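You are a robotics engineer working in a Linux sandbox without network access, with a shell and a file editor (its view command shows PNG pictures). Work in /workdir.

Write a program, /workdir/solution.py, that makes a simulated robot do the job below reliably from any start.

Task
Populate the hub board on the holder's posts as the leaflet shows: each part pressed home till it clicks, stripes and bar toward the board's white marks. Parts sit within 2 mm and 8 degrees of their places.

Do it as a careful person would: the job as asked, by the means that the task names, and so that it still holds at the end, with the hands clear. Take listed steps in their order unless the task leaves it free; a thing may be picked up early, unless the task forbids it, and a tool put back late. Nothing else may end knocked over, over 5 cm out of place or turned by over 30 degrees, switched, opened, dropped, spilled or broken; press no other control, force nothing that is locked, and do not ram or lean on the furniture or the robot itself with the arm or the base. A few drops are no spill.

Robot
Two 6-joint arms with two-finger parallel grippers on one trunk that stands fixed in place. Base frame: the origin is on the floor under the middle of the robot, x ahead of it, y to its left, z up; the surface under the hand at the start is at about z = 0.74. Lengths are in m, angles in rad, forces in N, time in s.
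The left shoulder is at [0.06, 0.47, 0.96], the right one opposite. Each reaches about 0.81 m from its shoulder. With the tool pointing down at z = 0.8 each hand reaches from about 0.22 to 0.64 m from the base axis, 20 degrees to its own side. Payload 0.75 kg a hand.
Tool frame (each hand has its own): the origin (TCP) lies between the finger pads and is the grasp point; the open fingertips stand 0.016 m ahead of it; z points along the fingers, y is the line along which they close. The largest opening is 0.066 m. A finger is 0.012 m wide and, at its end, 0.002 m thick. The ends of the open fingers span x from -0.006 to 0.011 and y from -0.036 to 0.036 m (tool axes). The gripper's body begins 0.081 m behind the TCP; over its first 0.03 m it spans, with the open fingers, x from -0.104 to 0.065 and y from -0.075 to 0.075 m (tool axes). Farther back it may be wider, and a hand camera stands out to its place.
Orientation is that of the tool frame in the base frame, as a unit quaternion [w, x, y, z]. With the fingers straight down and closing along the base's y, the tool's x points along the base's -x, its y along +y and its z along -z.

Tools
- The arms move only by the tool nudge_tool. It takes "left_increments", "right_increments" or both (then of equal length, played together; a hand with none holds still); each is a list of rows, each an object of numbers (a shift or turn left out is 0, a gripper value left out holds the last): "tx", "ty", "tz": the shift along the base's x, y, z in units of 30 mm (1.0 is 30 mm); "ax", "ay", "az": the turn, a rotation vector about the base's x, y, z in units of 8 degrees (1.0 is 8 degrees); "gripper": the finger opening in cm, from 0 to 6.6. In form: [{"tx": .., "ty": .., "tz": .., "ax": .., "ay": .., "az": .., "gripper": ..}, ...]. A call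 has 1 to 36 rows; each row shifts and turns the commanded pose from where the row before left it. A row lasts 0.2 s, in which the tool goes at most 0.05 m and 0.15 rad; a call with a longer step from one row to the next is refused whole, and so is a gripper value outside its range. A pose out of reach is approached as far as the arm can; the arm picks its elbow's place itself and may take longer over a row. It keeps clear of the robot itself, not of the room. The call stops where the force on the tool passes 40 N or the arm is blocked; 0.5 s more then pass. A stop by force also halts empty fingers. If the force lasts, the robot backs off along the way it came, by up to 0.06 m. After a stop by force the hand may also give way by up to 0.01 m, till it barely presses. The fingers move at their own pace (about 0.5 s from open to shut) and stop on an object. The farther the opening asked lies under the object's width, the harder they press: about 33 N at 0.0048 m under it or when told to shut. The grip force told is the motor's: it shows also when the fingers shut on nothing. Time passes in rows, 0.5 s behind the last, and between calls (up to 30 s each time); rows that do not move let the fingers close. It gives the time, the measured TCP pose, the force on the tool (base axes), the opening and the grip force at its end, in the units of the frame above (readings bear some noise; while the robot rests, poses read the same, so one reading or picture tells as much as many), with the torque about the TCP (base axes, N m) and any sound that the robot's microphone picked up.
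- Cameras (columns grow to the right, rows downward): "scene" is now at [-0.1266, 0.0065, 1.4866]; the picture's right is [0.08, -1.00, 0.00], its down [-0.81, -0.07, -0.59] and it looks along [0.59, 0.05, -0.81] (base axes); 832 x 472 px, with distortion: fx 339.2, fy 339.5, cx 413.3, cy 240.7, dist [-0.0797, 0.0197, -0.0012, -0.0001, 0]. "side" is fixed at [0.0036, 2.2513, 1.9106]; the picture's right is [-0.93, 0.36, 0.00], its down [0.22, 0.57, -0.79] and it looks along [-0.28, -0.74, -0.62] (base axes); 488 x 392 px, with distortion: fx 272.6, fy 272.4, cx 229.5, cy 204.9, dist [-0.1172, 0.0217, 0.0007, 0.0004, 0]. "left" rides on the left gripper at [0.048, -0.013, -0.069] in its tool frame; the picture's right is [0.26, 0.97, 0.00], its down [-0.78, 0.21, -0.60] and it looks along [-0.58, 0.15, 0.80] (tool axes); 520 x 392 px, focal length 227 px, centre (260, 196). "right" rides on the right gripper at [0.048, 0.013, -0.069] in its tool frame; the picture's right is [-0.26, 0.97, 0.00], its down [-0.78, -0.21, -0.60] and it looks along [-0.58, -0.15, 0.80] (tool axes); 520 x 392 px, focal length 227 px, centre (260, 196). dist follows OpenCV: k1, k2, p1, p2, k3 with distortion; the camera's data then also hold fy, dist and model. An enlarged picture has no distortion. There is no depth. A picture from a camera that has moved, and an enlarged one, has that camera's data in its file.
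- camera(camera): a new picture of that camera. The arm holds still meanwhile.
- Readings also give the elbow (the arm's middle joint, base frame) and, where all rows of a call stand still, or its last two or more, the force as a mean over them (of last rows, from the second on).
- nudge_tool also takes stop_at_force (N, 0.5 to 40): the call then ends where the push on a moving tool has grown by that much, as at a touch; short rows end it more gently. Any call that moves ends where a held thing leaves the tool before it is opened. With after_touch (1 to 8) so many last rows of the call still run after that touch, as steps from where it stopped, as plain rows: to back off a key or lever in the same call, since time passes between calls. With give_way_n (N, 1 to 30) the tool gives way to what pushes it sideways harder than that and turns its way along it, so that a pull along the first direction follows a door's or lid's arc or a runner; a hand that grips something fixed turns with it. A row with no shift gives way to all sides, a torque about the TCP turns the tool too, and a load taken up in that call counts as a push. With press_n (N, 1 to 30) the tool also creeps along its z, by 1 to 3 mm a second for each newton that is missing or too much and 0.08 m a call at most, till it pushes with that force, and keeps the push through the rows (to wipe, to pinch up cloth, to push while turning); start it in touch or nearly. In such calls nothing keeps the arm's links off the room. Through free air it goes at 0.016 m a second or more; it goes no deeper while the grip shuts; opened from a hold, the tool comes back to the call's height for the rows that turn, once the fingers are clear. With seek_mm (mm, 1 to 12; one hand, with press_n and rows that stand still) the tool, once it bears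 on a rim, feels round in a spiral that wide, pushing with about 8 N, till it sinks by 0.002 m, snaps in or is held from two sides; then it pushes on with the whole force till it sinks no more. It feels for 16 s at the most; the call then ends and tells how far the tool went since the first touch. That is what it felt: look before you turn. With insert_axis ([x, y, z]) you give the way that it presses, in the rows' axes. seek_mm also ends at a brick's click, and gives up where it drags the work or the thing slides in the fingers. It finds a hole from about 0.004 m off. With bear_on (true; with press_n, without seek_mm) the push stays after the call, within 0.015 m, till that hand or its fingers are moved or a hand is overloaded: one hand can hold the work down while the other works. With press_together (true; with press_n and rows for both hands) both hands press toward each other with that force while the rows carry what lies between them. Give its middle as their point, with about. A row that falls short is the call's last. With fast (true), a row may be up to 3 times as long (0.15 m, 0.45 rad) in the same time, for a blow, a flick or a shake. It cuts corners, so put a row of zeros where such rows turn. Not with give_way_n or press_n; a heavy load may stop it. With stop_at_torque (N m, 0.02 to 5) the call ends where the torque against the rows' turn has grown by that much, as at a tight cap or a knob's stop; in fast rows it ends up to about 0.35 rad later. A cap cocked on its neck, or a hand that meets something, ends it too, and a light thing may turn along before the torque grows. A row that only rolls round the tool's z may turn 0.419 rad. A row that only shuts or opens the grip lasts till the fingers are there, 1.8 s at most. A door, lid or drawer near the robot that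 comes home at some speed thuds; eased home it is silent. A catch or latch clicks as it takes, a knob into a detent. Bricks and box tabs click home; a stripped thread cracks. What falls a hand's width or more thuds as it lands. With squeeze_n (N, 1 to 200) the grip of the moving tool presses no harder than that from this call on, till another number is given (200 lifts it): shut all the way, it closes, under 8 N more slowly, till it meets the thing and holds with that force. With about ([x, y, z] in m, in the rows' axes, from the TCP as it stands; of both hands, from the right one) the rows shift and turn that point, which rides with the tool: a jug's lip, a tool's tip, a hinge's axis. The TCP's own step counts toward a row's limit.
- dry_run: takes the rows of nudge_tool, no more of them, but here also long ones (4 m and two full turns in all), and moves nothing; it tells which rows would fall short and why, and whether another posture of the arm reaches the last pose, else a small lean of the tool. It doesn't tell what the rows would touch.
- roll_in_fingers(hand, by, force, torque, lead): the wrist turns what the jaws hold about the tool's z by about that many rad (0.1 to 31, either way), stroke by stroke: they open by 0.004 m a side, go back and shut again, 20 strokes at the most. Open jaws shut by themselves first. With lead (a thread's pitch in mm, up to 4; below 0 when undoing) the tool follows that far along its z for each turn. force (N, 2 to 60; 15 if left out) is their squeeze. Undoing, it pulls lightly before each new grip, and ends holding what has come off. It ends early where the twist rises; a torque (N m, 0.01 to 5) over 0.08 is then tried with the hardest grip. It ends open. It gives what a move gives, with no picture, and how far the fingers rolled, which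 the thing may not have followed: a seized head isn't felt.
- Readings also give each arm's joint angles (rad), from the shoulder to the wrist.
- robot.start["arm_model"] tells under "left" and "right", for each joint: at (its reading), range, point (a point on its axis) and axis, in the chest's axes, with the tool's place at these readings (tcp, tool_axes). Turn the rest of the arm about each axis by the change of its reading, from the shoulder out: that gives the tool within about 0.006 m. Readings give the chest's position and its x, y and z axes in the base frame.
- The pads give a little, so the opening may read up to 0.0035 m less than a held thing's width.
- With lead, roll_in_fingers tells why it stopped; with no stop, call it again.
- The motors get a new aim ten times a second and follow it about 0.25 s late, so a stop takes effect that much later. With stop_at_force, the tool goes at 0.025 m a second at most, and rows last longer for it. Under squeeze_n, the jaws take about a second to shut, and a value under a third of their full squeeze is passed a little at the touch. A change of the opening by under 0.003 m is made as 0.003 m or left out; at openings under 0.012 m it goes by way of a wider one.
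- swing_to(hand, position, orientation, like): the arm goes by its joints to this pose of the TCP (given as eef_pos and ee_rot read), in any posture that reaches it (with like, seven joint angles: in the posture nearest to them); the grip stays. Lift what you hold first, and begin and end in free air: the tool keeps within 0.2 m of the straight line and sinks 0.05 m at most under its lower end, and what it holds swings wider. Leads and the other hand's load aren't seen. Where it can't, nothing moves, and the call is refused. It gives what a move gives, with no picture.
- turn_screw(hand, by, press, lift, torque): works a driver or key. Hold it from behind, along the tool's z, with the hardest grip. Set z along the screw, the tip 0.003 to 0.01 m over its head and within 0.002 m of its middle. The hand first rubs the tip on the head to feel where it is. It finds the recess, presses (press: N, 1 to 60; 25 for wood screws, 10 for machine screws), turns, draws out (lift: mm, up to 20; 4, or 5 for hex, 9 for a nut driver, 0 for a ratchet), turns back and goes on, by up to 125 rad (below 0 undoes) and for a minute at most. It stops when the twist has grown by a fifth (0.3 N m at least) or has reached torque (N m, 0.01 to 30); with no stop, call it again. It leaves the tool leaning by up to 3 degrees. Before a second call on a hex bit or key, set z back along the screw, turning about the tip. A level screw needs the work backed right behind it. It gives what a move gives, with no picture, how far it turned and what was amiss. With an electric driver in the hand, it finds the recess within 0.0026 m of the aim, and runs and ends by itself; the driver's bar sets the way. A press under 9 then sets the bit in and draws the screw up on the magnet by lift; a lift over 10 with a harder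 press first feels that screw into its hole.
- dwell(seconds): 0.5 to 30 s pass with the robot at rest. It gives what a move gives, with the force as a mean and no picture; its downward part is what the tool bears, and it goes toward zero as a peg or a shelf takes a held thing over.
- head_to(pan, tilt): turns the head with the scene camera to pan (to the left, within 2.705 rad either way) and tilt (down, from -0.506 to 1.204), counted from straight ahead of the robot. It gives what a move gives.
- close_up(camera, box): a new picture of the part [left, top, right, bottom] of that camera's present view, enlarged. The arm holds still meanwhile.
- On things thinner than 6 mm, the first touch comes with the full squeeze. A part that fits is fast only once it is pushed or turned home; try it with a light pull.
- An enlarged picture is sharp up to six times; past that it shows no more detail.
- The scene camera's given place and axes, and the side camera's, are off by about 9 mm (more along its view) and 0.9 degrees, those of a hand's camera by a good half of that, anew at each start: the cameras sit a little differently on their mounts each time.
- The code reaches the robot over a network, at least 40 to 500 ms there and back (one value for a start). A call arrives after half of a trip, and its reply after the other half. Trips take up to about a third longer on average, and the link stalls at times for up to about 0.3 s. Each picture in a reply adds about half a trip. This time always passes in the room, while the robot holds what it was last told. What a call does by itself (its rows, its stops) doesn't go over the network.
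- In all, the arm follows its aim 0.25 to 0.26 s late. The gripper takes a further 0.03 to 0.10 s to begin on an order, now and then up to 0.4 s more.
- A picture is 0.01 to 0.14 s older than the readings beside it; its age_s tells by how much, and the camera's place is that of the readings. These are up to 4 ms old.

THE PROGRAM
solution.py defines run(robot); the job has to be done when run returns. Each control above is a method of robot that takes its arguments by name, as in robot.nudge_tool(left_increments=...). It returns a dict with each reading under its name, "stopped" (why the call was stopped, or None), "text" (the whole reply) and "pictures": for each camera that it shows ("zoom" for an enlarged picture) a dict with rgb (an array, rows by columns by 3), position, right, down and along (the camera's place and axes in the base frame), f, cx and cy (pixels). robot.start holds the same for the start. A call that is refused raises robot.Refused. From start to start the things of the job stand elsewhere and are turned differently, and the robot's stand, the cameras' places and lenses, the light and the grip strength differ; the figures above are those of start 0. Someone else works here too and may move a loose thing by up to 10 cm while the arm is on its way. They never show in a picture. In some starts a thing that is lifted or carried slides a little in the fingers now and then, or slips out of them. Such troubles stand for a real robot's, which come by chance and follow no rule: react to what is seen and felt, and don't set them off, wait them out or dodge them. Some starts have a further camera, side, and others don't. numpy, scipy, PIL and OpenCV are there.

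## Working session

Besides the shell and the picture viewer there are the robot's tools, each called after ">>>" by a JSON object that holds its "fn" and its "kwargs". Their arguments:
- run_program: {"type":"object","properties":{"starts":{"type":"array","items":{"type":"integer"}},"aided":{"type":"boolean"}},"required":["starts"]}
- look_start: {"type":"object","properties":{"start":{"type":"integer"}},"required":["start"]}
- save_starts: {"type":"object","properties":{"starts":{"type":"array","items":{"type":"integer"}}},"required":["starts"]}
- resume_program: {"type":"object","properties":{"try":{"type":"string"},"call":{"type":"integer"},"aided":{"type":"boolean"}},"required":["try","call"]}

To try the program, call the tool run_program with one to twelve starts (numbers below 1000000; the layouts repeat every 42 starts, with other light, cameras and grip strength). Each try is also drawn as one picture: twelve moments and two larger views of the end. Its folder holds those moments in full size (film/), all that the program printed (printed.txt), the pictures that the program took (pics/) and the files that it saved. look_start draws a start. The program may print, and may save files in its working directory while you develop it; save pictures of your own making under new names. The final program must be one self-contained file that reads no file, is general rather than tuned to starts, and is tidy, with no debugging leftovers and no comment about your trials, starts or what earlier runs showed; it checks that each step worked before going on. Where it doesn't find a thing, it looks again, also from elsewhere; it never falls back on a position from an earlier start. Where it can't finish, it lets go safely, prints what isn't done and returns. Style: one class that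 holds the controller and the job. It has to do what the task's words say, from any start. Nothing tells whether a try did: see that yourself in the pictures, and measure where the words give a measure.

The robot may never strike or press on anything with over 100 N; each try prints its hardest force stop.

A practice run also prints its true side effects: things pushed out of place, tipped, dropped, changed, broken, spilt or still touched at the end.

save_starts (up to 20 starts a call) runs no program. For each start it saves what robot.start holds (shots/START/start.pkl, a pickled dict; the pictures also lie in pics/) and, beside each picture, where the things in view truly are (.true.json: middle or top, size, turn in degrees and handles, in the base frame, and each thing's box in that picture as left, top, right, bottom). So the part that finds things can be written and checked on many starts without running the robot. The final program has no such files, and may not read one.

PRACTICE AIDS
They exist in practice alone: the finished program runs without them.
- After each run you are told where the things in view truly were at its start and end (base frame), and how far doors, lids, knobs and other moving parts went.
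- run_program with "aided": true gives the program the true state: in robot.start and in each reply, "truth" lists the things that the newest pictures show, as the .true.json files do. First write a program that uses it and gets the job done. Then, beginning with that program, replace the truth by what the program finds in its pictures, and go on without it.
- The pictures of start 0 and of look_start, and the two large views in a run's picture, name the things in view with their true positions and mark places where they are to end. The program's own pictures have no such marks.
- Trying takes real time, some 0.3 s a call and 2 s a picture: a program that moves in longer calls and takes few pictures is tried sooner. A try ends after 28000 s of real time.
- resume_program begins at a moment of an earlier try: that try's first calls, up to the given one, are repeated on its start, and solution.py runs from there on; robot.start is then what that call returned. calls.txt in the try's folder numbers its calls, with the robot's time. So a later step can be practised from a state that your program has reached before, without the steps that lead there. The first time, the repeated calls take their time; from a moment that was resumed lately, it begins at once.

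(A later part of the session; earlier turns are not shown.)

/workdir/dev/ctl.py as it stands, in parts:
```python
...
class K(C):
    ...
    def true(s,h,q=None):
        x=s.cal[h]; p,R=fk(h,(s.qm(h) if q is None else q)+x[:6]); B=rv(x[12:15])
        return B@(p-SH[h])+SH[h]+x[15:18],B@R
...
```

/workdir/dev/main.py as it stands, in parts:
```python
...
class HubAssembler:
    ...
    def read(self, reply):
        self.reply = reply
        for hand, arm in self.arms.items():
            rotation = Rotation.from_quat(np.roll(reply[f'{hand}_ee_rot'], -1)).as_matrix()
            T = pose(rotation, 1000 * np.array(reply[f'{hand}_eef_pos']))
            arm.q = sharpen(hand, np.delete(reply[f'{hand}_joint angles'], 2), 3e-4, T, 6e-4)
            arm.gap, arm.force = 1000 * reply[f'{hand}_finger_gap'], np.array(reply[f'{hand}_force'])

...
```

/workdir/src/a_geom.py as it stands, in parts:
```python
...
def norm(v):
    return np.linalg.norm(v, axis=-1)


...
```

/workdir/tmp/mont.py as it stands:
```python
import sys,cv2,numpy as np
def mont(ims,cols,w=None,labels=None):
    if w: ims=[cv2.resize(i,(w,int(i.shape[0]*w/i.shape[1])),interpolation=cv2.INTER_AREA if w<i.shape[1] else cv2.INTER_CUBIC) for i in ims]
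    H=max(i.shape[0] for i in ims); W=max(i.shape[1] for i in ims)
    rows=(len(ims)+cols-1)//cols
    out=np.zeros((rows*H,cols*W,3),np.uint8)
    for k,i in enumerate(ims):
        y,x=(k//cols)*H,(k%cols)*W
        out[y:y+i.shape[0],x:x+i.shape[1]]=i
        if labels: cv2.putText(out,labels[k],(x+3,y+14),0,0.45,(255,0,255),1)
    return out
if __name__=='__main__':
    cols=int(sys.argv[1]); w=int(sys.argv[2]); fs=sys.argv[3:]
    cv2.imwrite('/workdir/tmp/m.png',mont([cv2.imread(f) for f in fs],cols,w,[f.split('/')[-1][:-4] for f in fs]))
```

```bash
cd /workdir && cat dev/wrap.py dev/dbg.py; cat solution.py
```

```text
"""dev wrapper: logs calls/pictures, checkpoints"""
import sys,os; sys.path.insert(0,'/workdir/dev')
from dbg import *
import main
class Counted:
    def __init__(s,robot,n=0): s._r=robot; s.n=n; s.start=robot.start; s.Refused=robot.Refused; s.last=robot.start
    def __getattr__(s,k):
        f=getattr(s._r,k)
        def g(**kw):
            r=f(**kw); s.n+=1; s.last=r; return r
        return g
class Dev(HubAssembler):
    def __init__(s,robot):
        s.pics=[]; s.moves=[]; s.t0=time.time(); s.L=open('log.txt','w',buffering=1); super().__init__(Counted(robot))
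    def log(s,*a): print('%d t%.0f'%(s.robot.n,s.reply['t']),*a,file=s.L)
    def picture(s,camera,point=None,span=None):
        q0=s.arms[camera].q.copy() if camera in HANDS else None
        p=super().picture(camera,point,span); p.hand=camera; p.n=s.robot.n; p.point=point; p.truth=s.robot.last.get('truth')
        if camera in HANDS: p.q0=q0; p.tool=s.tool(camera); p.gap=s.arms[camera].gap
        pickle.dump(p,open('p%04d.pkl'%p.n,'wb')); return p
    def send(s,hand,aims=(),gap=None,rest=0):
        a=s.arms[hand]; q0=a.q.copy(); aim0=a.aim.copy()
        try: super().send(hand,aims,gap,rest)
        finally:
            s.moves.append(dict(n=s.robot.n,t=s.reply['t'],h=hand,q0=q0,aim0=aim0,aims=np.array(aims),q=a.q.copy(),F=a.force,gap=a.gap))
            for l in s.reply['text'].split('\n'):
                if not l.startswith(('t:','left_','right_','chest','head','left joints allow','right joints allow','stops so far')): s.log('TEXT',l[:300])
    def state(s): return {k:v for k,v in s.__dict__.items() if k not in('robot','L','pics','moves','t0')}
    def checkpoint(s,name):
        pickle.dump((s.robot.n,s.state()),open('ck_%04d_%s.pkl'%(s.robot.n,name),'wb')); pickle.dump(s.moves,open('moves.pkl','wb'))
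        s.log('CK',name,'real %.0f'%(time.time()-s.t0))
import sys; sys.path.insert(0,'/workdir/dev'); sys.path.insert(0,'/workdir/tmp')
import pickle,time,cv2,numpy as np
from main import *
from mont import mont
np.set_printoptions(precision=2,suppress=True,linewidth=170)
OLD=dict(scap='small_cap',lcap='large_cap',xtal='crystal')
def oldpic(p,screens=()):
    return Record(rgb=p['rgb'],K=np.array([[p['f'],0,p['cx']-.5],[0,p['f'],p['cy']-.5],[0,0,1]]),camera=pose(np.c_[p['right'],p['down'],p['along']],p['position']),screens=screens)
def overlay(view,items,scale=1,edges=False):
    im=cv2.resize(view.image,None,fx=scale,fy=scale,interpolation=cv2.INTER_CUBIC)[...,::-1].copy()
    def px(uv): return ((uv+view.half)/view.pitch*scale-.5)
    if edges:
        for p in px(view.points[:-1]): im[int(np.clip(p[1]+.5,0,len(im)-1)),int(np.clip(p[0]+.5,0,len(im)-1))]=(0,255,255)
    for j,(m,T) in enumerate(items):
        uv,n,w,_=(a[0] for a in draw(m,T[None],view))
        for p,nn,ww in zip(px(uv),n,w):
            if ww>0 and np.abs(p).max()<1e4:
                t=np.array([nn[1],-nn[0]])*1.6*scale
                cv2.line(im,tuple(np.round((p-t)*16).astype(int)),tuple(np.round((p+t)*16).astype(int)),[(0,255,0),(255,0,255),(255,255,0)][j%3],1,cv2.LINE_AA,4)
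    return im
def show(ims,cols,w=None,labels=None,name='m'): cv2.imwrite('/workdir/tmp/%s.png'%name,mont(ims,cols,w,labels))
import sys,re; sys.path.insert(0,'/workdir/dev')
from wrap import *
def run(robot):
    j=Dev(robot); j.park('left'); j.park('right'); h='left'
    for name,z,x in(('d405 down',[.85,-.1,-.5],EZ),('cam down',[.85,-.1,-.5],-EZ),('rail down',[.85,-.1,-.5],EY),('vert',[0,0,-1.],-EY)):
        for X,Y in product((180,230,280,320,350,380),(100,)):
            T=frame(z,x,[X,Y,900]); q=backward(h,T)
            P=forward(h,np.linspace(j.arms[h].aim,q,5)); st=np.c_[np.diff(P[:,:3,3],axis=0),twist(P[1:]@inverse(P[:-1]))]/ROW_UNITS
            rows=[dict(zip(ROW_KEYS,s.tolist())) for s in st]+[dict(tz=-6/30)]*32
            t=robot.dry_run(left_increments=rows)['text']; m=re.search(r'row (\d+)',t)
            if m and 'every' not in t:
                n=int(m.group(1)); T2=shift(-(n-4)*6*EZ)@T; B=apply(T2,BODY_SKIN); low=B[np.argsort(B[:,2])[:1]][0]
                print(name,X,'row',n,'tcp z',T2[2,3],'low',low,'body' if 'body' in t else t[:120])
            else: print(name,X,'free')
```

View /workdir/start0/pics/000_scene.png

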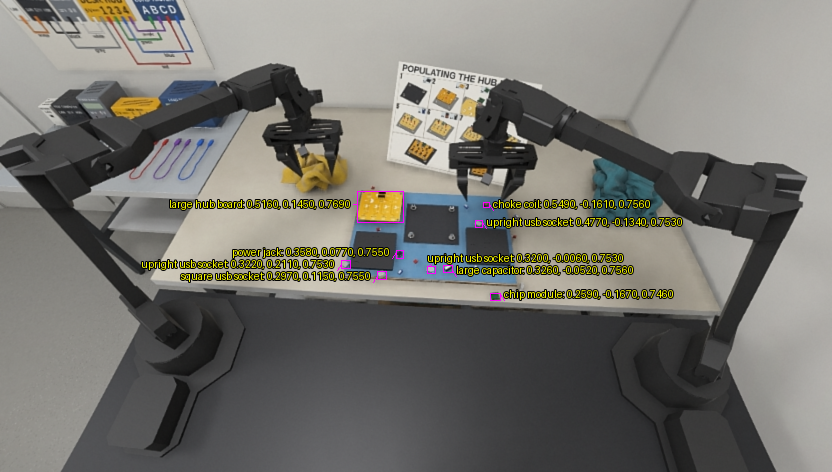

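```bash
cd /workdir && ls runs tmp dev | head -150; cat dev/bot.py | head -220
```

```text
dev:
__pycache__
board.py
bot.py
ctl.py
dbg.py
lib.py
main.py
vis.py
wrap.py

runs:
004_start1
005_start0
006_start0
007_start0
008_start0
009_start0
010_start0
010_start10
010_start13
011_start0
012_start0
013_start0
014_start0
015_start0
016_start0
017_start0
018_start0
019_start0
020_start0
021_start0
022_start0
023_start0
024_start0
025_start0
026_start0
027_start0
028_start0
029_start0
030_start0
031_start0
032_start0
033_start0
034_start0
034_start24
034_start31
034_start7
035_start0

tmp:
__pycache__
a.png
a.py
allparts.pkl
allparts.py
boardtop.npy
cal0.pkl
cal1.py
cal10.pkl
cal13.pkl
cal2.py
cal3.py
cal4.py
dist.py
f1.pkl
f1.py
f2.pkl
f2.py
f3.py
fits.pkl
foamL.npy
foamR.npy
g.py
g2.py
g3.py
g4.py
g5.py
g6.py
g7.py
g8.py
g9.py
id.py
id2.py
m.png
m1.png
mont.py
mos.pkl
plot.py
r1.py
r2.py
r3.py
r4.py
r5.py
r5b.py
rect.py
rect2.py
rect3.py
rect4.py
sp.py
state.pkl
steps.npy
steps.py
t1.py
t2.py
t3.py
t4.py
v1.py
x.npy
x2.npy
z.py
import numpy as np, cv2, pickle
from scipy.spatial.transform import Rotation as Rot
from scipy.optimize import least_squares
from vis import *
import board as B
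np.set_printoptions(precision=2,suppress=True,linewidth=170)
def lg(R): return Rot.from_matrix(R).as_rotvec()
def Rz(a): c,s=np.cos(a),np.sin(a); return np.array([[c,-s,0],[s,c,0],[0,0,1.]])
def Ry(a): c,s=np.cos(a),np.sin(a); return np.array([[c,0,s],[0,1.,0],[-s,0,c]])
def frame(z,xh): z=unit(z); x=unit(xh-z*(z@xh)); return np.c_[x,np.cross(z,x),z]
SH={'left':np.array([60,470,960.]),'right':np.array([60,-470,960.])}
SG={'left':np.array([-1,1,1,-1,1,-1.]),'right':np.ones(6)}
L1,L2,L3,OFF=305.8,300.0,199.7,0.1961
LO=np.array([-3.054,-1.815,0.035,-3.054,-1.8326,-3.054]); HI=np.array([3.054,1.2217,3.107,3.054,2.199,3.054])
BLO,BHI=-np.array([3,19,6,3.5,3.5,3.5])*1e-3,np.array([3,13,6,3.5,3.5,3.5])*1e-3
RATE=np.array([.06,.03,.1,.01,.02,0]); SLIP=np.array([1.1,1.8,2.5,1.3,1.3,1.5])*1e-3
FAR=np.array([2.5,4,6])*1e-3; HORIZON=3.5
KP=np.array([170,240,330,70,170,30.])*1e3
TIP=np.array([3.,0,16])
HULL=np.array([(x,g*y,z) for x,y,z in((-2,36,16),(8.3,36,16),(-22,75,-72),(20,75,-72),(-22,75,-100),(20,75,-100),(-100,21,-92),(-112,21,-120),(-72,21,-138),(55,21,-69),(63,21,-80),(0,0,32)) for g in(-1,1)])
def fk(h,q):
    q=q*SG[h]; A=Rz(q[0]); F=A@Ry(q[1]+q[2]); R=F@Rz(q[3])@Ry(q[4])@Rz(q[5])
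    return SH[h]+L1*(A@Ry(q[1]+OFF))[:,2]+L2*F[:,2]+L3*R[:,2],R
def ik(h,p,R):
    w=p-L3*R[:,2]-SH[h]; d=np.linalg.norm(w)
    if d>L1+L2-1: return None
    q1=np.arctan2(w[1],w[0]); th=np.arctan2(np.hypot(w[0],w[1]),w[2])
    q2=th-np.arccos((L1*L1+d*d-L2*L2)/(2*L1*d))-OFF; q3=th+np.arccos((L2*L2+d*d-L1*L1)/(2*L2*d))-q2
    M=(Rz(q1)@Ry(q2+q3)).T@R
    q=np.array([q1,q2,q3,np.arctan2(M[1,2],M[0,2]),np.arccos(np.clip(M[2,2],-1,1)),np.arctan2(M[2,1],-M[2,0])])*SG[h]
    return q if (q>LO).all() and (q<HI).all() else None
def jac(h,q,pt=np.zeros(3)):
    p,R=fk(h,q); J=np.zeros((6,6))
    for j in range(6):
        p2,R2=fk(h,q+1e-5*np.eye(6)[j]); W=R2@R.T; J[:,j]=np.r_[p2+R2@pt-p-R@pt,W[2,1],W[0,2],W[1,0]]/1e-5
    return J
def aim(az,tilt,up):
    az,tilt=np.radians([az,tilt]); d=np.array([np.cos(az),np.sin(az),0])
    return frame(-d*np.sin(tilt)-Z_*np.cos(tilt),up*(-d*np.cos(tilt)+Z_*np.sin(tilt)))
SC=np.array([1,1,1,1,1,1,1,1,1,1e3,1e3,1e3,1,1,1,1e3,1e3,1e3])
CAL0={'left':np.array([-11.3,-1.8,-9.5,72.6,-9.6,-4.8,1.8,8,0,0.7,6.5,-9,-4.6,5,11.3,-5.1,3.7,-0.8])*1e-3*SC,
      'right':np.array([-1,0.9,1,6.9,15.2,-28.8,7.5,2.1,-0.3,3.4,-6.8,2.3,-1.2,-0.2,-1,2.8,-1.5,0.6])*1e-3*SC}
class Bot:
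    def __init__(s,robot,cal=CAL0):
        s.robot=robot; s.cal=cal; s.log=[]; s.pics=[]; s.slack={h:np.zeros(6) for h in SH}; s.q={}; s.C={}; s.P={h:np.eye(12)*1e-5 for h in SH}; s.read(robot.start); s.qf=dict(s.q); s.t={h:s.r['t'] for h in SH}; s.last=robot.start
    def read(s,r):
        s.r=r
        for h in SH:
            q=np.array(r[h+'_joint angles'])[[0,1,3,4,5,6]]; p,R=fk(h,q); w=np.r_[[20.]*3,[1/6e-4]*3]
            e=np.r_[np.array(r[h+'_eef_pos'])*1e3-p,lg(Rot.from_quat(np.roll(r[h+'_ee_rot'],-1)).as_matrix()@R.T)]
            A=jac(h,q)*w[:,None]; s.C[h]=np.linalg.inv(A.T@A+np.eye(6)/3e-4**2); s.q[h]=q+s.C[h]@A.T@(e*w)
    def observe(s,h,dq):
        dt=s.r['t']-s.t[h]; s.t[h]=s.r['t']; a=1-np.exp(-RATE*dt); sl=s.slack[h]; dq=np.reshape(dq,(-1,6)); raw=sl+dq.sum(0)
        for d in dq: sl=np.clip(sl+d,1.3*BLO,1.3*BHI)
        r=s.q[h]-s.qf[h]-a*sl; slip=np.abs(r)>SLIP; big=np.abs(dq).sum(0)>BHI-BLO
        F=np.block([[np.eye(6),np.diag(a)],[np.zeros((6,6)),np.diag(1-a)]]); keep=np.tile(~slip,2); P=F@s.P[h]@F.T*np.outer(keep,keep)
        P+=np.diag(np.r_[np.where(slip,1e-2,np.array([.03,.03,.06,.15,.15,.2])*1e-3),np.where(slip,.25*BHI,.08*BHI+.2*np.abs(dq.sum(0)))]**2)
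        K=P[:,:6]@np.linalg.inv(P[:6,:6]+s.C[h]); x=K@r; s.P[h]=P-K@P[:6]; s.qf[h]=s.qf[h]+a*sl+x[:6]
        s.slack[h]=np.where(slip,np.clip(np.where(big,sl,np.sign(r)),BLO,BHI),sl*(1-a)+x[6:])
    def pose(s,h,q=None,pt=np.zeros(3)):
        x=s.cal[h]; p,R=fk(h,(s.q[h] if q is None else q)+x[:6]); A=rv(x[12:15]); return A@(p+R@pt-SH[h])+SH[h]+x[15:18],A@R
    def solve(s,h,p,R,pt=np.zeros(3)):
        x=s.cal[h]; A=rv(x[12:15]); q=ik(h,A.T@(p-R@pt-SH[h]-x[15:18])+SH[h],A.T@R); return None if q is None else q-x[:6]
    def mount(s,h,x=None):
        x=s.cal[h] if x is None else x; g=1 if h=='left' else -1
        return np.array([47.8,-12.9*g,-69.2])+x[9:12],rv(x[6:9])@frame([-0.5772,0.1532*g,0.8021],np.array([0.2566*g,0.9665,0]))
    def gap(s,h): return s.r[h+'_finger_gap']*1e3
    def force(s,h): return np.array(s.r.get(h+'_mean force',s.r[h+'_force']))
    def send(s,h,steps,dq=0,grip=None,hold=1,**kw):
        rows=[dict(zip(('tx','ty','tz','ax','ay','az'),map(float,np.r_[d[:3]/30,d[3:]/np.radians(8)]))) for d in steps]+[{} for _ in range(hold)]
        if grip is not None: rows[0]['gripper']=float(grip)/10
        q0=s.q[h]; s.notes=[]
        for i in range(0,len(rows),36):
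            s.read(s.robot.nudge_tool(**{h+'_increments':rows[i:i+36]},**kw))
            s.notes+=[l for l in s.r['text'].split('\n') if not l.startswith(('t:','left_','right_','chest','head','left joints allow','right joints allow','stops so far'))]
            if s.r['stopped']: break
        s.observe(h,np.zeros(6)+dq)
        s.log.append(dict(h=h,steps=np.array(steps),dq=dq,q0=q0,q=s.q[h],F=s.force(h),T=s.r[h+'_ft_torque'],gap=s.gap(h),t=s.r['t'],notes=s.notes,slack=s.slack[h]))
        for l in s.notes: print('   TEXT',l[:400])
    def follow(s,h,Q,**kw):
        A=[fk(h,q) for q in [s.q[h]]+list(Q)]
        s.send(h,[np.r_[b[0]-a[0],lg(b[1]@a[1].T)] for a,b in zip(A,A[1:])],np.diff(np.r_[[s.q[h]],Q],axis=0),**kw)
    def lead(s,h,q):
        d=q-s.q[h]; return np.clip(np.abs(d)/3e-3,0,1)*(np.where(d>0,BHI,BLO)-s.slack[h])
    def low(s,h,q): p,R=s.pose(h,q); return p[2]+(HULL@R[2]).min()
    def path(s,h,f,step,**kw):
        Q=np.array([f(t) for t in np.linspace(0,1,41)]); A=[fk(h,q) for q in Q]
        L=np.r_[0,np.cumsum([max(np.linalg.norm(a[0]-b[0])/step,np.linalg.norm(lg(a[1]@b[1].T))/.12,np.abs(u-v).max()/.2) for a,b,u,v in zip(A,A[1:],Q,Q[1:])])]
        Q=np.array([f(t) for t in np.interp(np.linspace(0,L[-1],int(L[-1])+2),L,np.linspace(0,1,41))[1:]]); s.follow(h,Q,**kw)
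    def move(s,h,p,R=None,pt=TIP,step=20,**kw):
        p0,R0=s.pose(h,pt=pt); R=R0 if R is None else R; w=lg(R@R0.T); q=s.solve(h,p,R,pt); assert q is not None,'unreachable'; d=s.lead(h,q)
        s.path(h,lambda t:s.solve(h,p0+t*(p-p0),rv(t*w)@R0,pt)+t*d,step,**kw)
    def travel(s,h,p,R,pt=TIP,safe=825,**kw):
        up=safe-s.low(h,s.q[h])
        if up>10: s.move(h,s.pose(h,pt=pt)[0]+up*Z_,None,pt)
        q=s.solve(h,p,R,pt); assert q is not None,'unreachable'; up=max(0,safe-s.low(h,q)); q1=s.solve(h,p+up*Z_,R,pt); q0=s.q[h]; l0=min(safe,s.low(h,q0)); d=s.lead(h,q1)
        def f(t):
            q=q0+t*(q1-q0)
            for i in range(4): q[1]-=max(0,l0+t*(safe-l0)-s.low(h,q))/550
            return q+t*d
        s.path(h,f,35,**kw)
        if up>0: s.move(h,p,R,pt)
    def shift(s,h,d,pt=TIP,hold=1,feed=np.zeros(3),**kw):
        "one step of the fine servo: a pure shift that loads each main joint so that it slides or creeps its share of d"
        q=s.q[h]; G=np.linalg.inv(jac(h,q))[:,:3]; J=jac(h,q+s.cal[h][:6],pt)[:3]; A=rv(s.cal[h][12:15]); sl=s.slack[h]; H=np.linalg.inv(G[:3]); wrist=np.zeros(3)
        for i in range(6):
            e=np.linalg.solve(J[:,:3],A.T@d-J[:,3:]@wrist); v=np.linalg.solve(J[:,:3],A.T@feed); edge=np.where(e>0,BHI[:3],BLO[:3])
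            want=np.where(np.abs(e)>FAR,edge+e-np.sign(e)*FAR*.5,np.clip((e/HORIZON+v)/RATE[:3],.75*BLO[:3],.75*BHI[:3]))
            x=H@(want-sl[:3]); w=(sl+G@x)[3:]; wrist=.5*wrist+.5*(w-np.clip(w,BLO[3:],BHI[3:]))
        n=int(np.linalg.norm(x)/10)+1; s.send(h,[np.r_[x/n,0,0,0]]*n,G@x,hold=hold,**kw)
    def settle(s,h,p,pt=TIP,tol=(.2,.2,.3),n=25,tag=''):
        E=[]
        for i in range(n+1):
            e=p-s.pose(h,pt=pt)[0]; E.append(e)
            if i and (np.abs(E[-2:])<tol).all() or i==n: break
            s.shift(h,e,pt)
        print('settle',tag,i,' '.join('%.1f'%np.linalg.norm(e) for e in E))
    def grip(s,h,mm,**kw): s.send(h,[],grip=mm,hold=3,**kw)
    def shot(s,h,X=None,z=1,name=''):
        p,R=s.pose(h); mp,mR=s.mount(h); tc=p+R@mp; Rc=R@mR
        if z==1: r=s.robot.camera(camera=h); pic=r['pictures'][h]
        else:
            d=(X-tc)@Rc; half=np.array([260,196])/z; c=np.clip(d[:2]/d[2]*227.4+[260,196],half,[520,392]-half)
            r=s.robot.close_up(camera=h,box=np.r_[c-half,c+half].tolist()); pic=r['pictures']['zoom']
        s.last=r; np_,nR=s.mount(h,np.zeros(18)); Rr=np.c_[pic['right'],pic['down'],pic['along']]@nR.T; p,R=fk(h,s.q[h])
        e=np.r_[pic['position']*1e3-Rr@np_-p,lg(Rr@R.T)]; w=np.r_[[20.]*3,[1e4]*3]
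        s.q[h]=s.q[h]+np.linalg.lstsq(np.r_[jac(h,s.q[h])*w[:,None],np.eye(6)/1e-3],np.r_[e*w,np.zeros(6)],rcond=None)[0]
        p,R=s.pose(h); tc=p+R@mp; Rc=R@mR
        pic=dict(pic,position=tc,right=Rc[:,0],down=Rc[:,1],along=Rc[:,2],tool=(p,R),q=s.q[h],h=h,name=name,gap=s.gap(h),truth=r.get('truth'),X=X)
        s.pics.append(pic); return pic
    def truth(s,name,near):
        T=sorted([t for t in (s.last.get('truth') or []) if 'centre' in t],key=lambda t:np.linalg.norm(np.array(t['centre'])*1e3-near))[:1]
        return [{k:v for k,v in t.items() if k not in('box','size')} for t in T]
    def save(s): pickle.dump((s.log,s.pics),open('log.pkl','wb'))
    def board(s,pics,guess):
        obs=[]
        for p in pics:
            b=B.locate(dict(p,position=p['position']/1e3),B.HOLES@B.Rb.T+guess/1e3)
            if b: obs.append((p,(b[3]*1e3-guess),b[4]))
        def res(x): return np.concatenate([(B.proj(p,X@Rz(x[3]).T+x[:3])-U).ravel() for p,X,U in obs])
        r=least_squares(res,np.r_[guess,0]); print('board',r.x,[len(o[1]) for o in obs],'rms',np.std(r.fun)); return r.x[:3],Rz(r.x[3])@B.Rb
ROTS=Rot.random(6000,random_state=0).as_matrix()
def fit(k,pics,X):
    V=[crop(p,X) for p in pics]; M=model(k); R,t,hit,tot=refine(M,*search(M,ROTS,V,X),V); i=np.argmax(hit-.25*tot)
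    print('fit',k,t[i],R[i].T.ravel(),'%.2f'%(hit[i]/tot[i])); return R[i],t[i]
def measure(c,h,o,k,tb,Rb,ti,Ri,name=''):
    p,R=c.pose(h); X=p+R@ti; M=model(k); V=[]; S=[]
    for a in(h,o):
        pic=c.shot(a,X+[0,0,1],5,name); v=crop(pic,X+[0,0,1]); S.append(register(v,Rb,tb,2)[0][:2]); V.append(v)
    p,R=c.pose(h); R1,t1,hit,tot=refine(M,(R@Ri)[None],(p+R@ti)[None],V,(.6,.35,.35,.2,.2,.15))
    c.ims=getattr(c,'ims',[])+[draw(M,R1[0],t1[0],v,1) for v in V]
    return t1[0],R1[0],hit[0]/tot[0]
```

```bash
cd /workdir && ls runs/030_start0 runs/032_start0 runs/033_start0 runs/034_start24 | head -90; for r in 030 031 032 033; do echo == $r; cat runs/${r}_start0/solution.py 2>/dev/null; cat runs/${r}_start0/printed.txt | cut -c1-220 | head -50; done
```

```text
runs/030_start0:
calls.txt
film
film.png
log.pkl
pics
printed.txt
solution.py

runs/032_start0:
calls.txt
film
film.png
log.pkl
pics
printed.txt
solution.py

runs/033_start0:
calls.txt
film
film.png
log.pkl
pics
printed.txt
solution.py

runs/034_start24:
calls.txt
ck_0065_cal.pkl
ck_0098_survey.pkl
ck_0157_end.pkl
film
film.png
log.txt
moves.pkl
p0004.pkl
p0005.pkl
p0007.pkl
p0009.pkl
p0012.pkl
p0015.pkl
p0018.pkl
p0020.pkl
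p0023.pkl
p0025.pkl
p0027.pkl
p0029.pkl
p0031.pkl
p0033.pkl
p0035.pkl
p0037.pkl
p0040.pkl
p0043.pkl
p0045.pkl
p0048.pkl
p0050.pkl
p0053.pkl
p0055.pkl
p0057.pkl
p0059.pkl
p0061.pkl
p0063.pkl
p0065.pkl
p0067.pkl
p0069.pkl
p0071.pkl
p0073.pkl
p0075.pkl
p0077.pkl
p0079.pkl
p0081.pkl
p0084.pkl
p0086.pkl
p0088.pkl
p0090.pkl
p0092.pkl
p0094.pkl
p0096.pkl
p0098.pkl
pics
printed.txt
solution.py
== 030
import sys; sys.path.insert(0,'/workdir/dev'); sys.path.insert(0,'/workdir/tmp')
from bot import *
def run(robot):
    robot.start=robot.nudge_tool(left_increments=[{}])
    c=Bot(robot); h='left'; o='right'
    tb,Rb,ti,Ri,seat,slack=pickle.load(open('/workdir/tmp/state.pkl','rb'))
    ti=np.array([4.9,-.3,18.9]); cmd=np.zeros(3)
    tip=lambda:c.pose(h,pt=ti-4.4*Ri[:,2])[0]-seat+[-.15,.35,0]
    def go(*W,hold=0):
        nonlocal cmd
        W=np.array([cmd]+list(W)); c.send(h,[np.r_[d,0,0,0] for d in np.diff(W,axis=0)],hold=hold); cmd=W[-1]
    def look(n):
        for a in(h,o): c.shot(a,tip()+seat+[0,0,4],5,n)
    try:
        print(tip()); B=np.array([-3.,0,-2])
        for i in range(10):
            go(B+[0,0,5],B+[0,0,10]); a=tip(); go(B+[0,0,5],B,B+[0,0,-3],B+[0,0,-6]); print(i,a,tip(),c.force(h))
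        for i in range(16):
            B[:2]-=(.9 if i<2 else .5)*tip()[:2]
            go(B+[0,0,5],B+[0,0,10]); a=tip(); go(B+[0,0,5],B,B+[0,0,-3],B+[0,0,-6]); print(i,a,tip(),c.force(h))
            if np.hypot(*tip()[:2])<.5 or tip()[2]<-1: look(str(i))
            if tip()[2]<-1: break
        look('end')
    finally: c.save()
[-1.37 -0.31  1.16]
0 [-3.55  1.17 -0.16] [-3.04 -0.5  -0.16] [-2.6  5.   6. ]
1 [-4.81  0.81 -0.3 ] [-3.45 -0.6  -0.18] [-3.7  4.3  6.1]
2 [-4.83  0.62 -0.12] [-3.57 -0.66 -0.33] [-3.5  3.6  6.3]
3 [-5.    0.32 -0.28] [-4.04 -0.66 -0.35] [-3.4  5.8  6. ]
4 [-5.16  0.21 -0.2 ] [-3.69 -0.72 -0.39] [-4.4  6.3  6. ]
5 [-5.35  0.34 -0.1 ] [-3.76 -0.42 -0.08] [-4.3  8.6  7. ]
6 [-4.96  0.16 -0.24] [-3.71 -0.99 -0.18] [-4.2  6.6  6.7]
7 [-5.08 -0.08 -0.15] [-3.78 -1.24 -0.18] [-0.6  1.8  4.8]
8 [-5.45  0.13 -0.55] [-3.89 -1.02 -0.09] [-4.5  6.   6.9]
9 [-5.16 -0.23 -0.21] [-4.06 -1.04 -0.19] [-3.9  6.5  7.4]
0 [-4.5  -0.67 -0.19] [-1.69 -0.51 -0.13] [-4.7  7.   6.4]
1 [-2.69  0.06 -0.27] [-0.27  0.5  -2.89] [-5.1  9.6  6.2]
== 031
import sys; sys.path.insert(0,'/workdir/dev'); sys.path.insert(0,'/workdir/tmp')
from bot import *
def run(robot):
    robot.start=robot.nudge_tool(left_increments=[{}])
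    c=Bot(robot); h='left'; o='right'
    tb,Rb,ti,Ri,seat,slack=pickle.load(open('/workdir/tmp/state.pkl','rb'))
    cmd=np.zeros(3); CORNER=np.array([8.3,0,16])
    tip=lambda:c.pose(h,pt=CORNER)[0]-seat
    def go(*W,hold=0,**kw):
        nonlocal cmd
        W=np.array([cmd]+list(W)); c.send(h,[np.r_[d,0,0,0] for d in np.diff(W,axis=0)],hold=hold,**kw); cmd=W[-1]
    def look(n): c.shot(o,seat+[0,0,6],5,n); print(n,tip(),c.force(h),c.gap(h))
    try:
        go([0,0,6]); look('relax'); c.grip(h,14); look('open')
        go(cmd+[0,0,12],cmd+[0,0,22],hold=1); look('up'); c.grip(h,0)
        for i in range(4):
            go(cmd+[0,0,8],hold=0); e=np.array([0,0,14])-tip() if i==0 else e
            go(cmd+e*.5,cmd+e+[0,0,-8],hold=1); e=np.array([0,0,11.5])-tip(); print(e)
        look('over')
        for i in range(14):
            e=-tip()[:2]; go(cmd+np.r_[.7*e,-2.5],hold=2); print(i,tip(),c.force(h))
            if i%3==2 or c.notes: look(str(i))
            if c.notes: break
        go(cmd+[0,0,20],cmd+[0,0,45],hold=1); look('end')
    finally: c.save()
relax [-4.6   0.22  1.09] [ 0.7 -1.9  0.3] 7.4
open [-3.91  1.95  1.09] [-1.73  4.21  1.56] 14.4
up [-6.25  2.42 10.36] [  5.  -11.1  -6. ] 14.4
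[ -0.17   1.29 -11.07]
[-0.58  1.39 -2.21]
[-0.95  1.52 -2.04]
[-0.91  0.11  0.07]
over [ 0.91 -0.11 11.43] [ 1.7 -3.9  3.8] 0.0
0 [ 1.29 -0.42 11.47] [ 1.45 -3.75  4.21]
1 [ 1.7  -0.28 11.42] [ 0.05 -0.95  5.72]
2 [ 2.32 -0.11 11.22] [ 1.85 -4.04  7.3 ]
2 [ 2.32 -0.11 11.22] [ 1.85 -4.04  7.3 ] 0.0
3 [ 1.97 -0.69 11.16] [ 1.67 -2.81  8.63]
4 [ 1.77 -0.94 11.04] [ 1.99 -4.17  9.1 ]
5 [-7.91 -3.98  3.11] [ 1.07 -4.61  8.8 ]
5 [-7.91 -3.98  3.11] [ 1.07 -4.61  8.8 ] 0.0
6 [-7.5  -4.37  1.09] [-2.26 -2.43  7.35]
   TEXT stopped in row 3 (left hand): the force on the tool passed its limit at 40 N (the readings are from after the stop); the commanded pose is now the measured one
7 [-2.2  -2.77  1.06] [-5.03  0.66 12.45]
7 [-2.2  -2.77  1.06] [-5.03  0.66 12.45] 0.0
end [-3.44 -4.78 36.48] [  5.2 -11.1  -6.3] 0.0
== 032
import sys; sys.path.insert(0,'/workdir/dev'); sys.path.insert(0,'/workdir/tmp')
from bot import *
def run(robot):
    robot.start=robot.nudge_tool(left_increments=[{}])
    c=Bot(robot); h='left'; o='right'
    tb,Rb,ti,Ri,seat,slack=pickle.load(open('/workdir/tmp/state.pkl','rb'))
    CORNER=np.array([8.3,0,16])
    tip=lambda:c.pose(h,pt=CORNER)[0]-seat
    def look(n): c.shot(o,seat+[0,0,6],5,n)
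    try:
        q=c.q[h].copy(); d=jac(h,q+c.cal[h][:6],CORNER)[2]*-1/KP; print(d*1e3,jac(h,q,CORNER)@d); n=0
        for i in range(10):
            a,b=fk(h,q+n*d),fk(h,q+(n+3)*d); n+=3
            c.send(h,[np.r_[b[0]-a[0],lg(b[1]@a[1].T)]],hold=2); print(n,tip(),c.force(h),c.r['left_ft_torque'])
            if i%3==2 or c.notes: look(str(i))
            if c.notes: print([k for k in c.r if not k.startswith(('left','right'))]); break
        a,b=fk(h,q+n*d),fk(h,q-8*d); c.send(h,[np.r_[b[0]-a[0],lg(b[1]@a[1].T)]/2]*2+[np.r_[0,0,15,0,0,0.]]); look('end')
    finally: c.save()
[-0.    2.47  0.97  1.63 -0.17  0.  ] [-0.51  0.68 -1.98  0.    0.    0.  ]
3 [ 1.25 -0.66 11.08] [ 2.25 -4.77  6.65] [-0.16, -0.08, -0.26]
6 [ 1.14 -0.49 10.99] [-0.05  0.07 10.13] [-0.07, -0.04, -0.22]
9 [ 1.3  -0.28 10.9 ] [ 0.8  -2.42 12.68] [-0.07, -0.09, -0.13]
12 [ 1.3  -0.2  10.88] [-0.13  0.46 16.73] [-0.22, 0.08, -0.08]
15 [ 1.21  0.18 10.84] [-0.99  1.19 19.87] [-0.07, 0.0, 0.08]
18 [ 1.16  0.15 10.66] [-1.01  1.77 22.01] [-0.04, -0.07, -0.09]
   TEXT heard: snap
21 [0.75 0.03 9.76] [ 1.05 -2.38 23.86] [-0.02, -0.07, 0.11]
['stopped', 'text', 't', 'chest position', 'chest axes', 'head pan, tilt', 'heard', 'pictures']
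== 033
import sys; sys.path.insert(0,'/workdir/dev'); sys.path.insert(0,'/workdir/tmp')
from bot import *
def run(robot):
    c=Bot(robot)
    try:
        H=np.array([340,0,850.])
        RL=aim(100,50,-1); RR=aim(260,50,1)@Rz(np.pi/2)
        c.travel('left',H-40*RL[:,2]+[0,60,0],RL,grip=10); c.travel('right',H-40*RR[:,2],RR,grip=10); c.move('left',H-30*RL[:,2],RL)
        print(c.q, fk('left',c.q['left'])[0],fk('right',c.q['right'])[0])
        a=H-(fk('left',c.q['left'])[0]+16*RL[:,2]); tgt=fk('right',c.q['right'])[0]; d=tgt-fk('left',c.q['left'])[0]; print(d)
        r=robot.dry_run(left_increments=[dict(tx=float(d[0]/300),ty=float(d[1]/300),tz=float(d[2]/300))]*12); print(r['text'][:600])
        c.move('right',H+[0,-150,30],RR)
        h='left'
        for P,R in(([340,30,800.],aim(130,20,1)),([520,20,820.],aim(180,42,-1))):
            P=np.array(P); c.travel(h,P,R); rad=unit((P-SH[h])*[1,1,0]); tan=np.cross(Z_,rad)
            for name,D in(('z',np.array([0,0,18.])),('skew',np.array([0,0,18.])-3*rad+5*tan)):
                E=[];U=[]; corr=np.zeros(3)
                for i in range(9):
                    c.send(h,[np.r_[D/2,0,0,0]]*2,hold=0); U.append(c.pose(h,pt=TIP)[0]-P); c.send(h,[np.r_[(corr-D)/3,0,0,0]]*3,hold=0); e=P-c.pose(h,pt=TIP)[0]; E.append(e); corr=e*(1 if i==0 else .6)
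                print(name,c.q[h][2].round(2),'up',np.mean(U[3:],0),'F',c.force(h),' '.join('%.1f,%.1f,%.1f'%tuple(e) for e in E))
    finally: c.save()
{'left': array([ 0.88,  0.38,  1.95,  1.43,  0.41, -1.87]), 'right': array([0.86, 0.32, 2.  , 1.42, 0.39, 2.95])} [323.52  27.8  874.56] [327.6  -43.61 886.3 ]
[  4.08 -71.41  11.74]
every row is in reach
z 1.65 up [-3.29  5.43  0.05] F [-1.8  3.6  3.7] 1.4,1.0,0.5 1.3,1.5,-1.1 -0.6,1.2,-1.0 -0.2,0.4,-0.0 0.1,-0.8,-0.5 0.7,-1.7,2.2 1.2,-1.8,2.1 0.3,-0.9,0.5 -0.5,0.2,0.3
skew 1.65 up [-0.35  4.56  4.37] F [-4.   7.4  2.1] -1.3,-0.5,0.1 -1.0,0.3,-0.9 0.3,0.4,0.2 -0.4,-0.0,0.0 -0.2,-0.5,0.5 -0.2,-0.4,-0.3 0.2,-0.4,0.2 0.6,-0.8,1.7 1.1,-1.0,1.5
z 1.06 up [-2.64  2.6  -2.57] F [-4.8  6.2  3.8] -2.2,3.8,-17.8 0.0,0.2,-4.0 -0.0,-0.1,-1.4 -0.0,0.0,-0.9 0.1,0.1,0.1 0.0,0.1,0.0 0.2,-0.1,0.9 0.6,-0.4,1.5 1.2,-0.6,1.6
skew 1.05 up [-0.58  1.26  2.15] F [-7.2 10.1  3.5] 0.9,-2.0,3.1 0.0,1.4,0.3 0.0,-1.1,0.0 -0.1,-0.5,0.6 0.3,0.0,-0.0 -0.5,0.4,-0.4 -0.1,-0.5,0.1 -0.3,0.1,0.5 0.5,0.7,-0.3
```

```bash
cd /workdir && cat tmp/v1.py tmp/mont.py; cat runs/034_start24/solution.py; python -c "
import pickle,numpy as np
A=pickle.load(open('tmp/allparts.pkl','rb')); print(len(A),A[:3])
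import collections
S=collections.defaultdict(list)
for a in A: S[a[0]].append(a)
d=[]
for s,l in S.items():
    P=np.array([a[2:4] for a in l],float); D=np.linalg.norm(P[:,None]-P,axis=-1)+np.eye(len(P))*999; d.append(D.min())
print(np.sort(d).round(3))
"; python - <<'E'
import json,glob
f=sorted(glob.glob('/workdir/shots/0/pics/*true.json'))
print(f); print(open(f[-2]).read()[:1500])
E
```

```text
import sys,glob; sys.path.insert(0,'/workdir/dev')
from dbg import *
d=sys.argv[1]; a,b=int(sys.argv[2]),int(sys.argv[3])
fs=[f for f in sorted(glob.glob(f'/workdir/runs/{d}/p*.pkl')) if a<=int(f[-8:-4])<=b]
P=[pickle.load(open(f,'rb')) for f in fs]
show([p.rgb[...,::-1] for p in P],int(sys.argv[4]),int(sys.argv[5]),[str(p.n) for p in P])
import sys,cv2,numpy as np
def mont(ims,cols,w=None,labels=None):
    if w: ims=[cv2.resize(i,(w,int(i.shape[0]*w/i.shape[1])),interpolation=cv2.INTER_AREA if w<i.shape[1] else cv2.INTER_CUBIC) for i in ims]
    H=max(i.shape[0] for i in ims); W=max(i.shape[1] for i in ims)
    rows=(len(ims)+cols-1)//cols
    out=np.zeros((rows*H,cols*W,3),np.uint8)
    for k,i in enumerate(ims):
        y,x=(k//cols)*H,(k%cols)*W
        out[y:y+i.shape[0],x:x+i.shape[1]]=i
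        if labels: cv2.putText(out,labels[k],(x+3,y+14),0,0.45,(255,0,255),1)
    return out
if __name__=='__main__':
    cols=int(sys.argv[1]); w=int(sys.argv[2]); fs=sys.argv[3:]
    cv2.imwrite('/workdir/tmp/m.png',mont([cv2.imread(f) for f in fs],cols,w,[f.split('/')[-1][:-4] for f in fs]))
import sys; sys.path.insert(0,'/workdir/dev')
from wrap import *
def run(robot):
    j=Dev(robot)
    try:
        j.find_kit(); j.log('mat',j.plates['mat'][:3,3],heading(j.plates['mat'])); sights=[]
        for h in HANDS: j.calibrate(h,sights); j.log(h,j.arms[h].calibration/CALIBRATION_SPREAD)
        r=j.fit_calibration(sights); j.log('res',r.std(),np.abs(r).max(),{k:(v[:3,3],heading(v)) for k,v in j.plates.items()}); j.sights=sights
        j.margin=0; j.checkpoint('cal')
        for h in HANDS[::-1]:
            j.park(OTHER[h]); P=j.plates['mat']
            for X,el in((apply(P,[0,30,8]),(1.4,)),(apply(P,[-150*SIDE[h],40,0]),(1.,1.3))):
                q,C=j.vantages(h,X,(200,),el); i=np.argmin(j.effort(h,q)); j.travel(h,q[i],66); j.picture(h,X,190)
            for g in(26,10):
                j.grip(h,g); j.picture(h,apply(j.tool(h),TIP),30)
            for u,v in product((60*SIDE[h],220*SIDE[h]),(-110,110)):
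                X=apply(P,[-u,v,0]); q,C=j.vantages(h,X,(230,),(1.1,1.35)); i=np.argmin(j.effort(h,q)-3*(-C[:,2,2])); j.travel(h,q[i],66); j.picture(h)
        j.checkpoint('survey')
        h='left'; rng=np.random.default_rng(0); MINB=np.array([2,5,3,3,3,3])*1e-3
        for X,az,tilt in(([400,120,830],2.3,.3),([500,40,830],2.9,.7),([350,30,830],1.6,.1)):
            z=-direction(az,np.pi/2-tilt); T=frame(z,-direction(az))@shift(-TIP); T=shift(X)@T; j.travel(h,j.solve(h,T),10)
            dq=j.solve(h,T)-j.solve(h,shift(3*EZ)@T); back=np.sign(dq)*np.maximum(np.abs(dq),MINB); b=np.zeros(3); E=[]
            for i in range(9):
                q=j.solve(h,shift(b)@T); j.follow(h,[[j.arms[h].q,q-back],[q-back,q]],3.,free=False); e=X-apply(j.tool(h),TIP); b+=e*(.9 if i==0 else .5); E.append(e)
            j.log('cycle',q[2].round(2),' '.join('%.1f,%.1f,%.1f'%tuple(e) for e in E)); E=[]
            for i in range(9):
                if i%3==0: d=rng.normal(0,1.5,3)
                j.move(h,shift(d)@T,3.); E.append(X+d-apply(j.tool(h),TIP))
            j.log('direct',' '.join('%.1f,%.1f,%.1f'%tuple(e) for e in E))
        j.checkpoint('end')
    finally: pickle.dump(j.moves,open('moves.pkl','wb'))
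623 [(0, 'upright usb socket', np.float64(322.0), np.float64(211.0), np.float64(753.0), np.float64(368.4087403957729), 91, -118.0), (0, 'small capacitor', np.float64(329.0), np.float64(-122.0), np.float64(754.0), np.float64(439.8465641561839), 90, 101.0), (0, 'square usb socket', np.float64(297.0), np.float64(115.0), np.float64(755.0), np.float64(426.84189110254863), 90, -147.0)]
[14.142 19.723 21.095 22.    23.77  24.021 24.042 24.352 24.759 25.179
 25.318 26.306 26.476 27.019 27.295 27.514 27.514 28.018 28.231 28.284
 28.46  29.12  29.411 29.614 29.732 30.414 30.48  31.064 31.305 32.249
 32.249 33.015 33.971 35.057 36.674 37.    37.014 37.483 37.696 38.471
 41.304 42.107]
['/workdir/shots/0/pics/000_left.true.json', '/workdir/shots/0/pics/000_right.true.json', '/workdir/shots/0/pics/000_scene.true.json', '/workdir/shots/0/pics/000_side.true.json']
{"time_s": 0.0, "things": [{"name": "large hub board", "centre": [0.516, 0.145, 0.769], "size": [0.12, 0.11, 0.01], "yaw": -90.0, "tilt": 0, "foot_top_z": [0.764, 0.774], "box": [357, 191, 403, 222]}, {"name": "upright usb socket", "centre": [0.322, 0.211, 0.753], "size": [0.014, 0.006, 0.019], "yaw": -118.0, "tilt": 91, "foot_top_z": [0.75, 0.757], "box": [341, 260, 350, 268]}, {"name": "small capacitor", "centre": [0.329, -0.122, 0.754], "size": [0.008, 0.008, 0.016], "yaw": 101.0, "tilt": 90, "foot_top_z": [0.749, 0.759]}, {"name": "square usb socket", "centre": [0.297, 0.115, 0.755], "size": [0.012, 0.011, 0.02], "yaw": -147.0, "tilt": 90, "foot_top_z": [0.75, 0.761], "box": [377, 271, 386, 279]}, {"name": "box fuse", "centre": [0.344, 0.031, 0.752], "size": [0.008, 0.004, 0.013], "yaw": -138.0, "tilt": 90, "foot_top_z": [0.75, 0.754]}, {"name": "small capacitor", "centre": [0.536, -0.104, 0.754], "size": [0.008, 0.008, 0.016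], "yaw": -45.0, "tilt": 90, "foot_top_z": [0.749, 0.759]}, {"name": "large capacitor", "centre": [0.326, -0.052, 0.756], "size": [0.012, 0.012, 0.024], "yaw": 38.0, "tilt": 90, "foot_top_z": [0.749, 0.763], "box": [443, 265, 452, 272]}, {"name": "upright usb socket", "centre": [0.32, -0.006, 0.753], "size": [0.014, 0.006, 0.019], "yaw": 173.0, "tilt": 90, "foot_top_z": [0.75, 0.756], "box": [427, 266, 435, 273]}, {"name": "tall crystal", "centre": [0.322, -0.084, 0.752], "size": [0.011, 0.005, 0.017], "yaw": -12.0, "tilt": 92, "foot_top_z": [0.75, 0.
```

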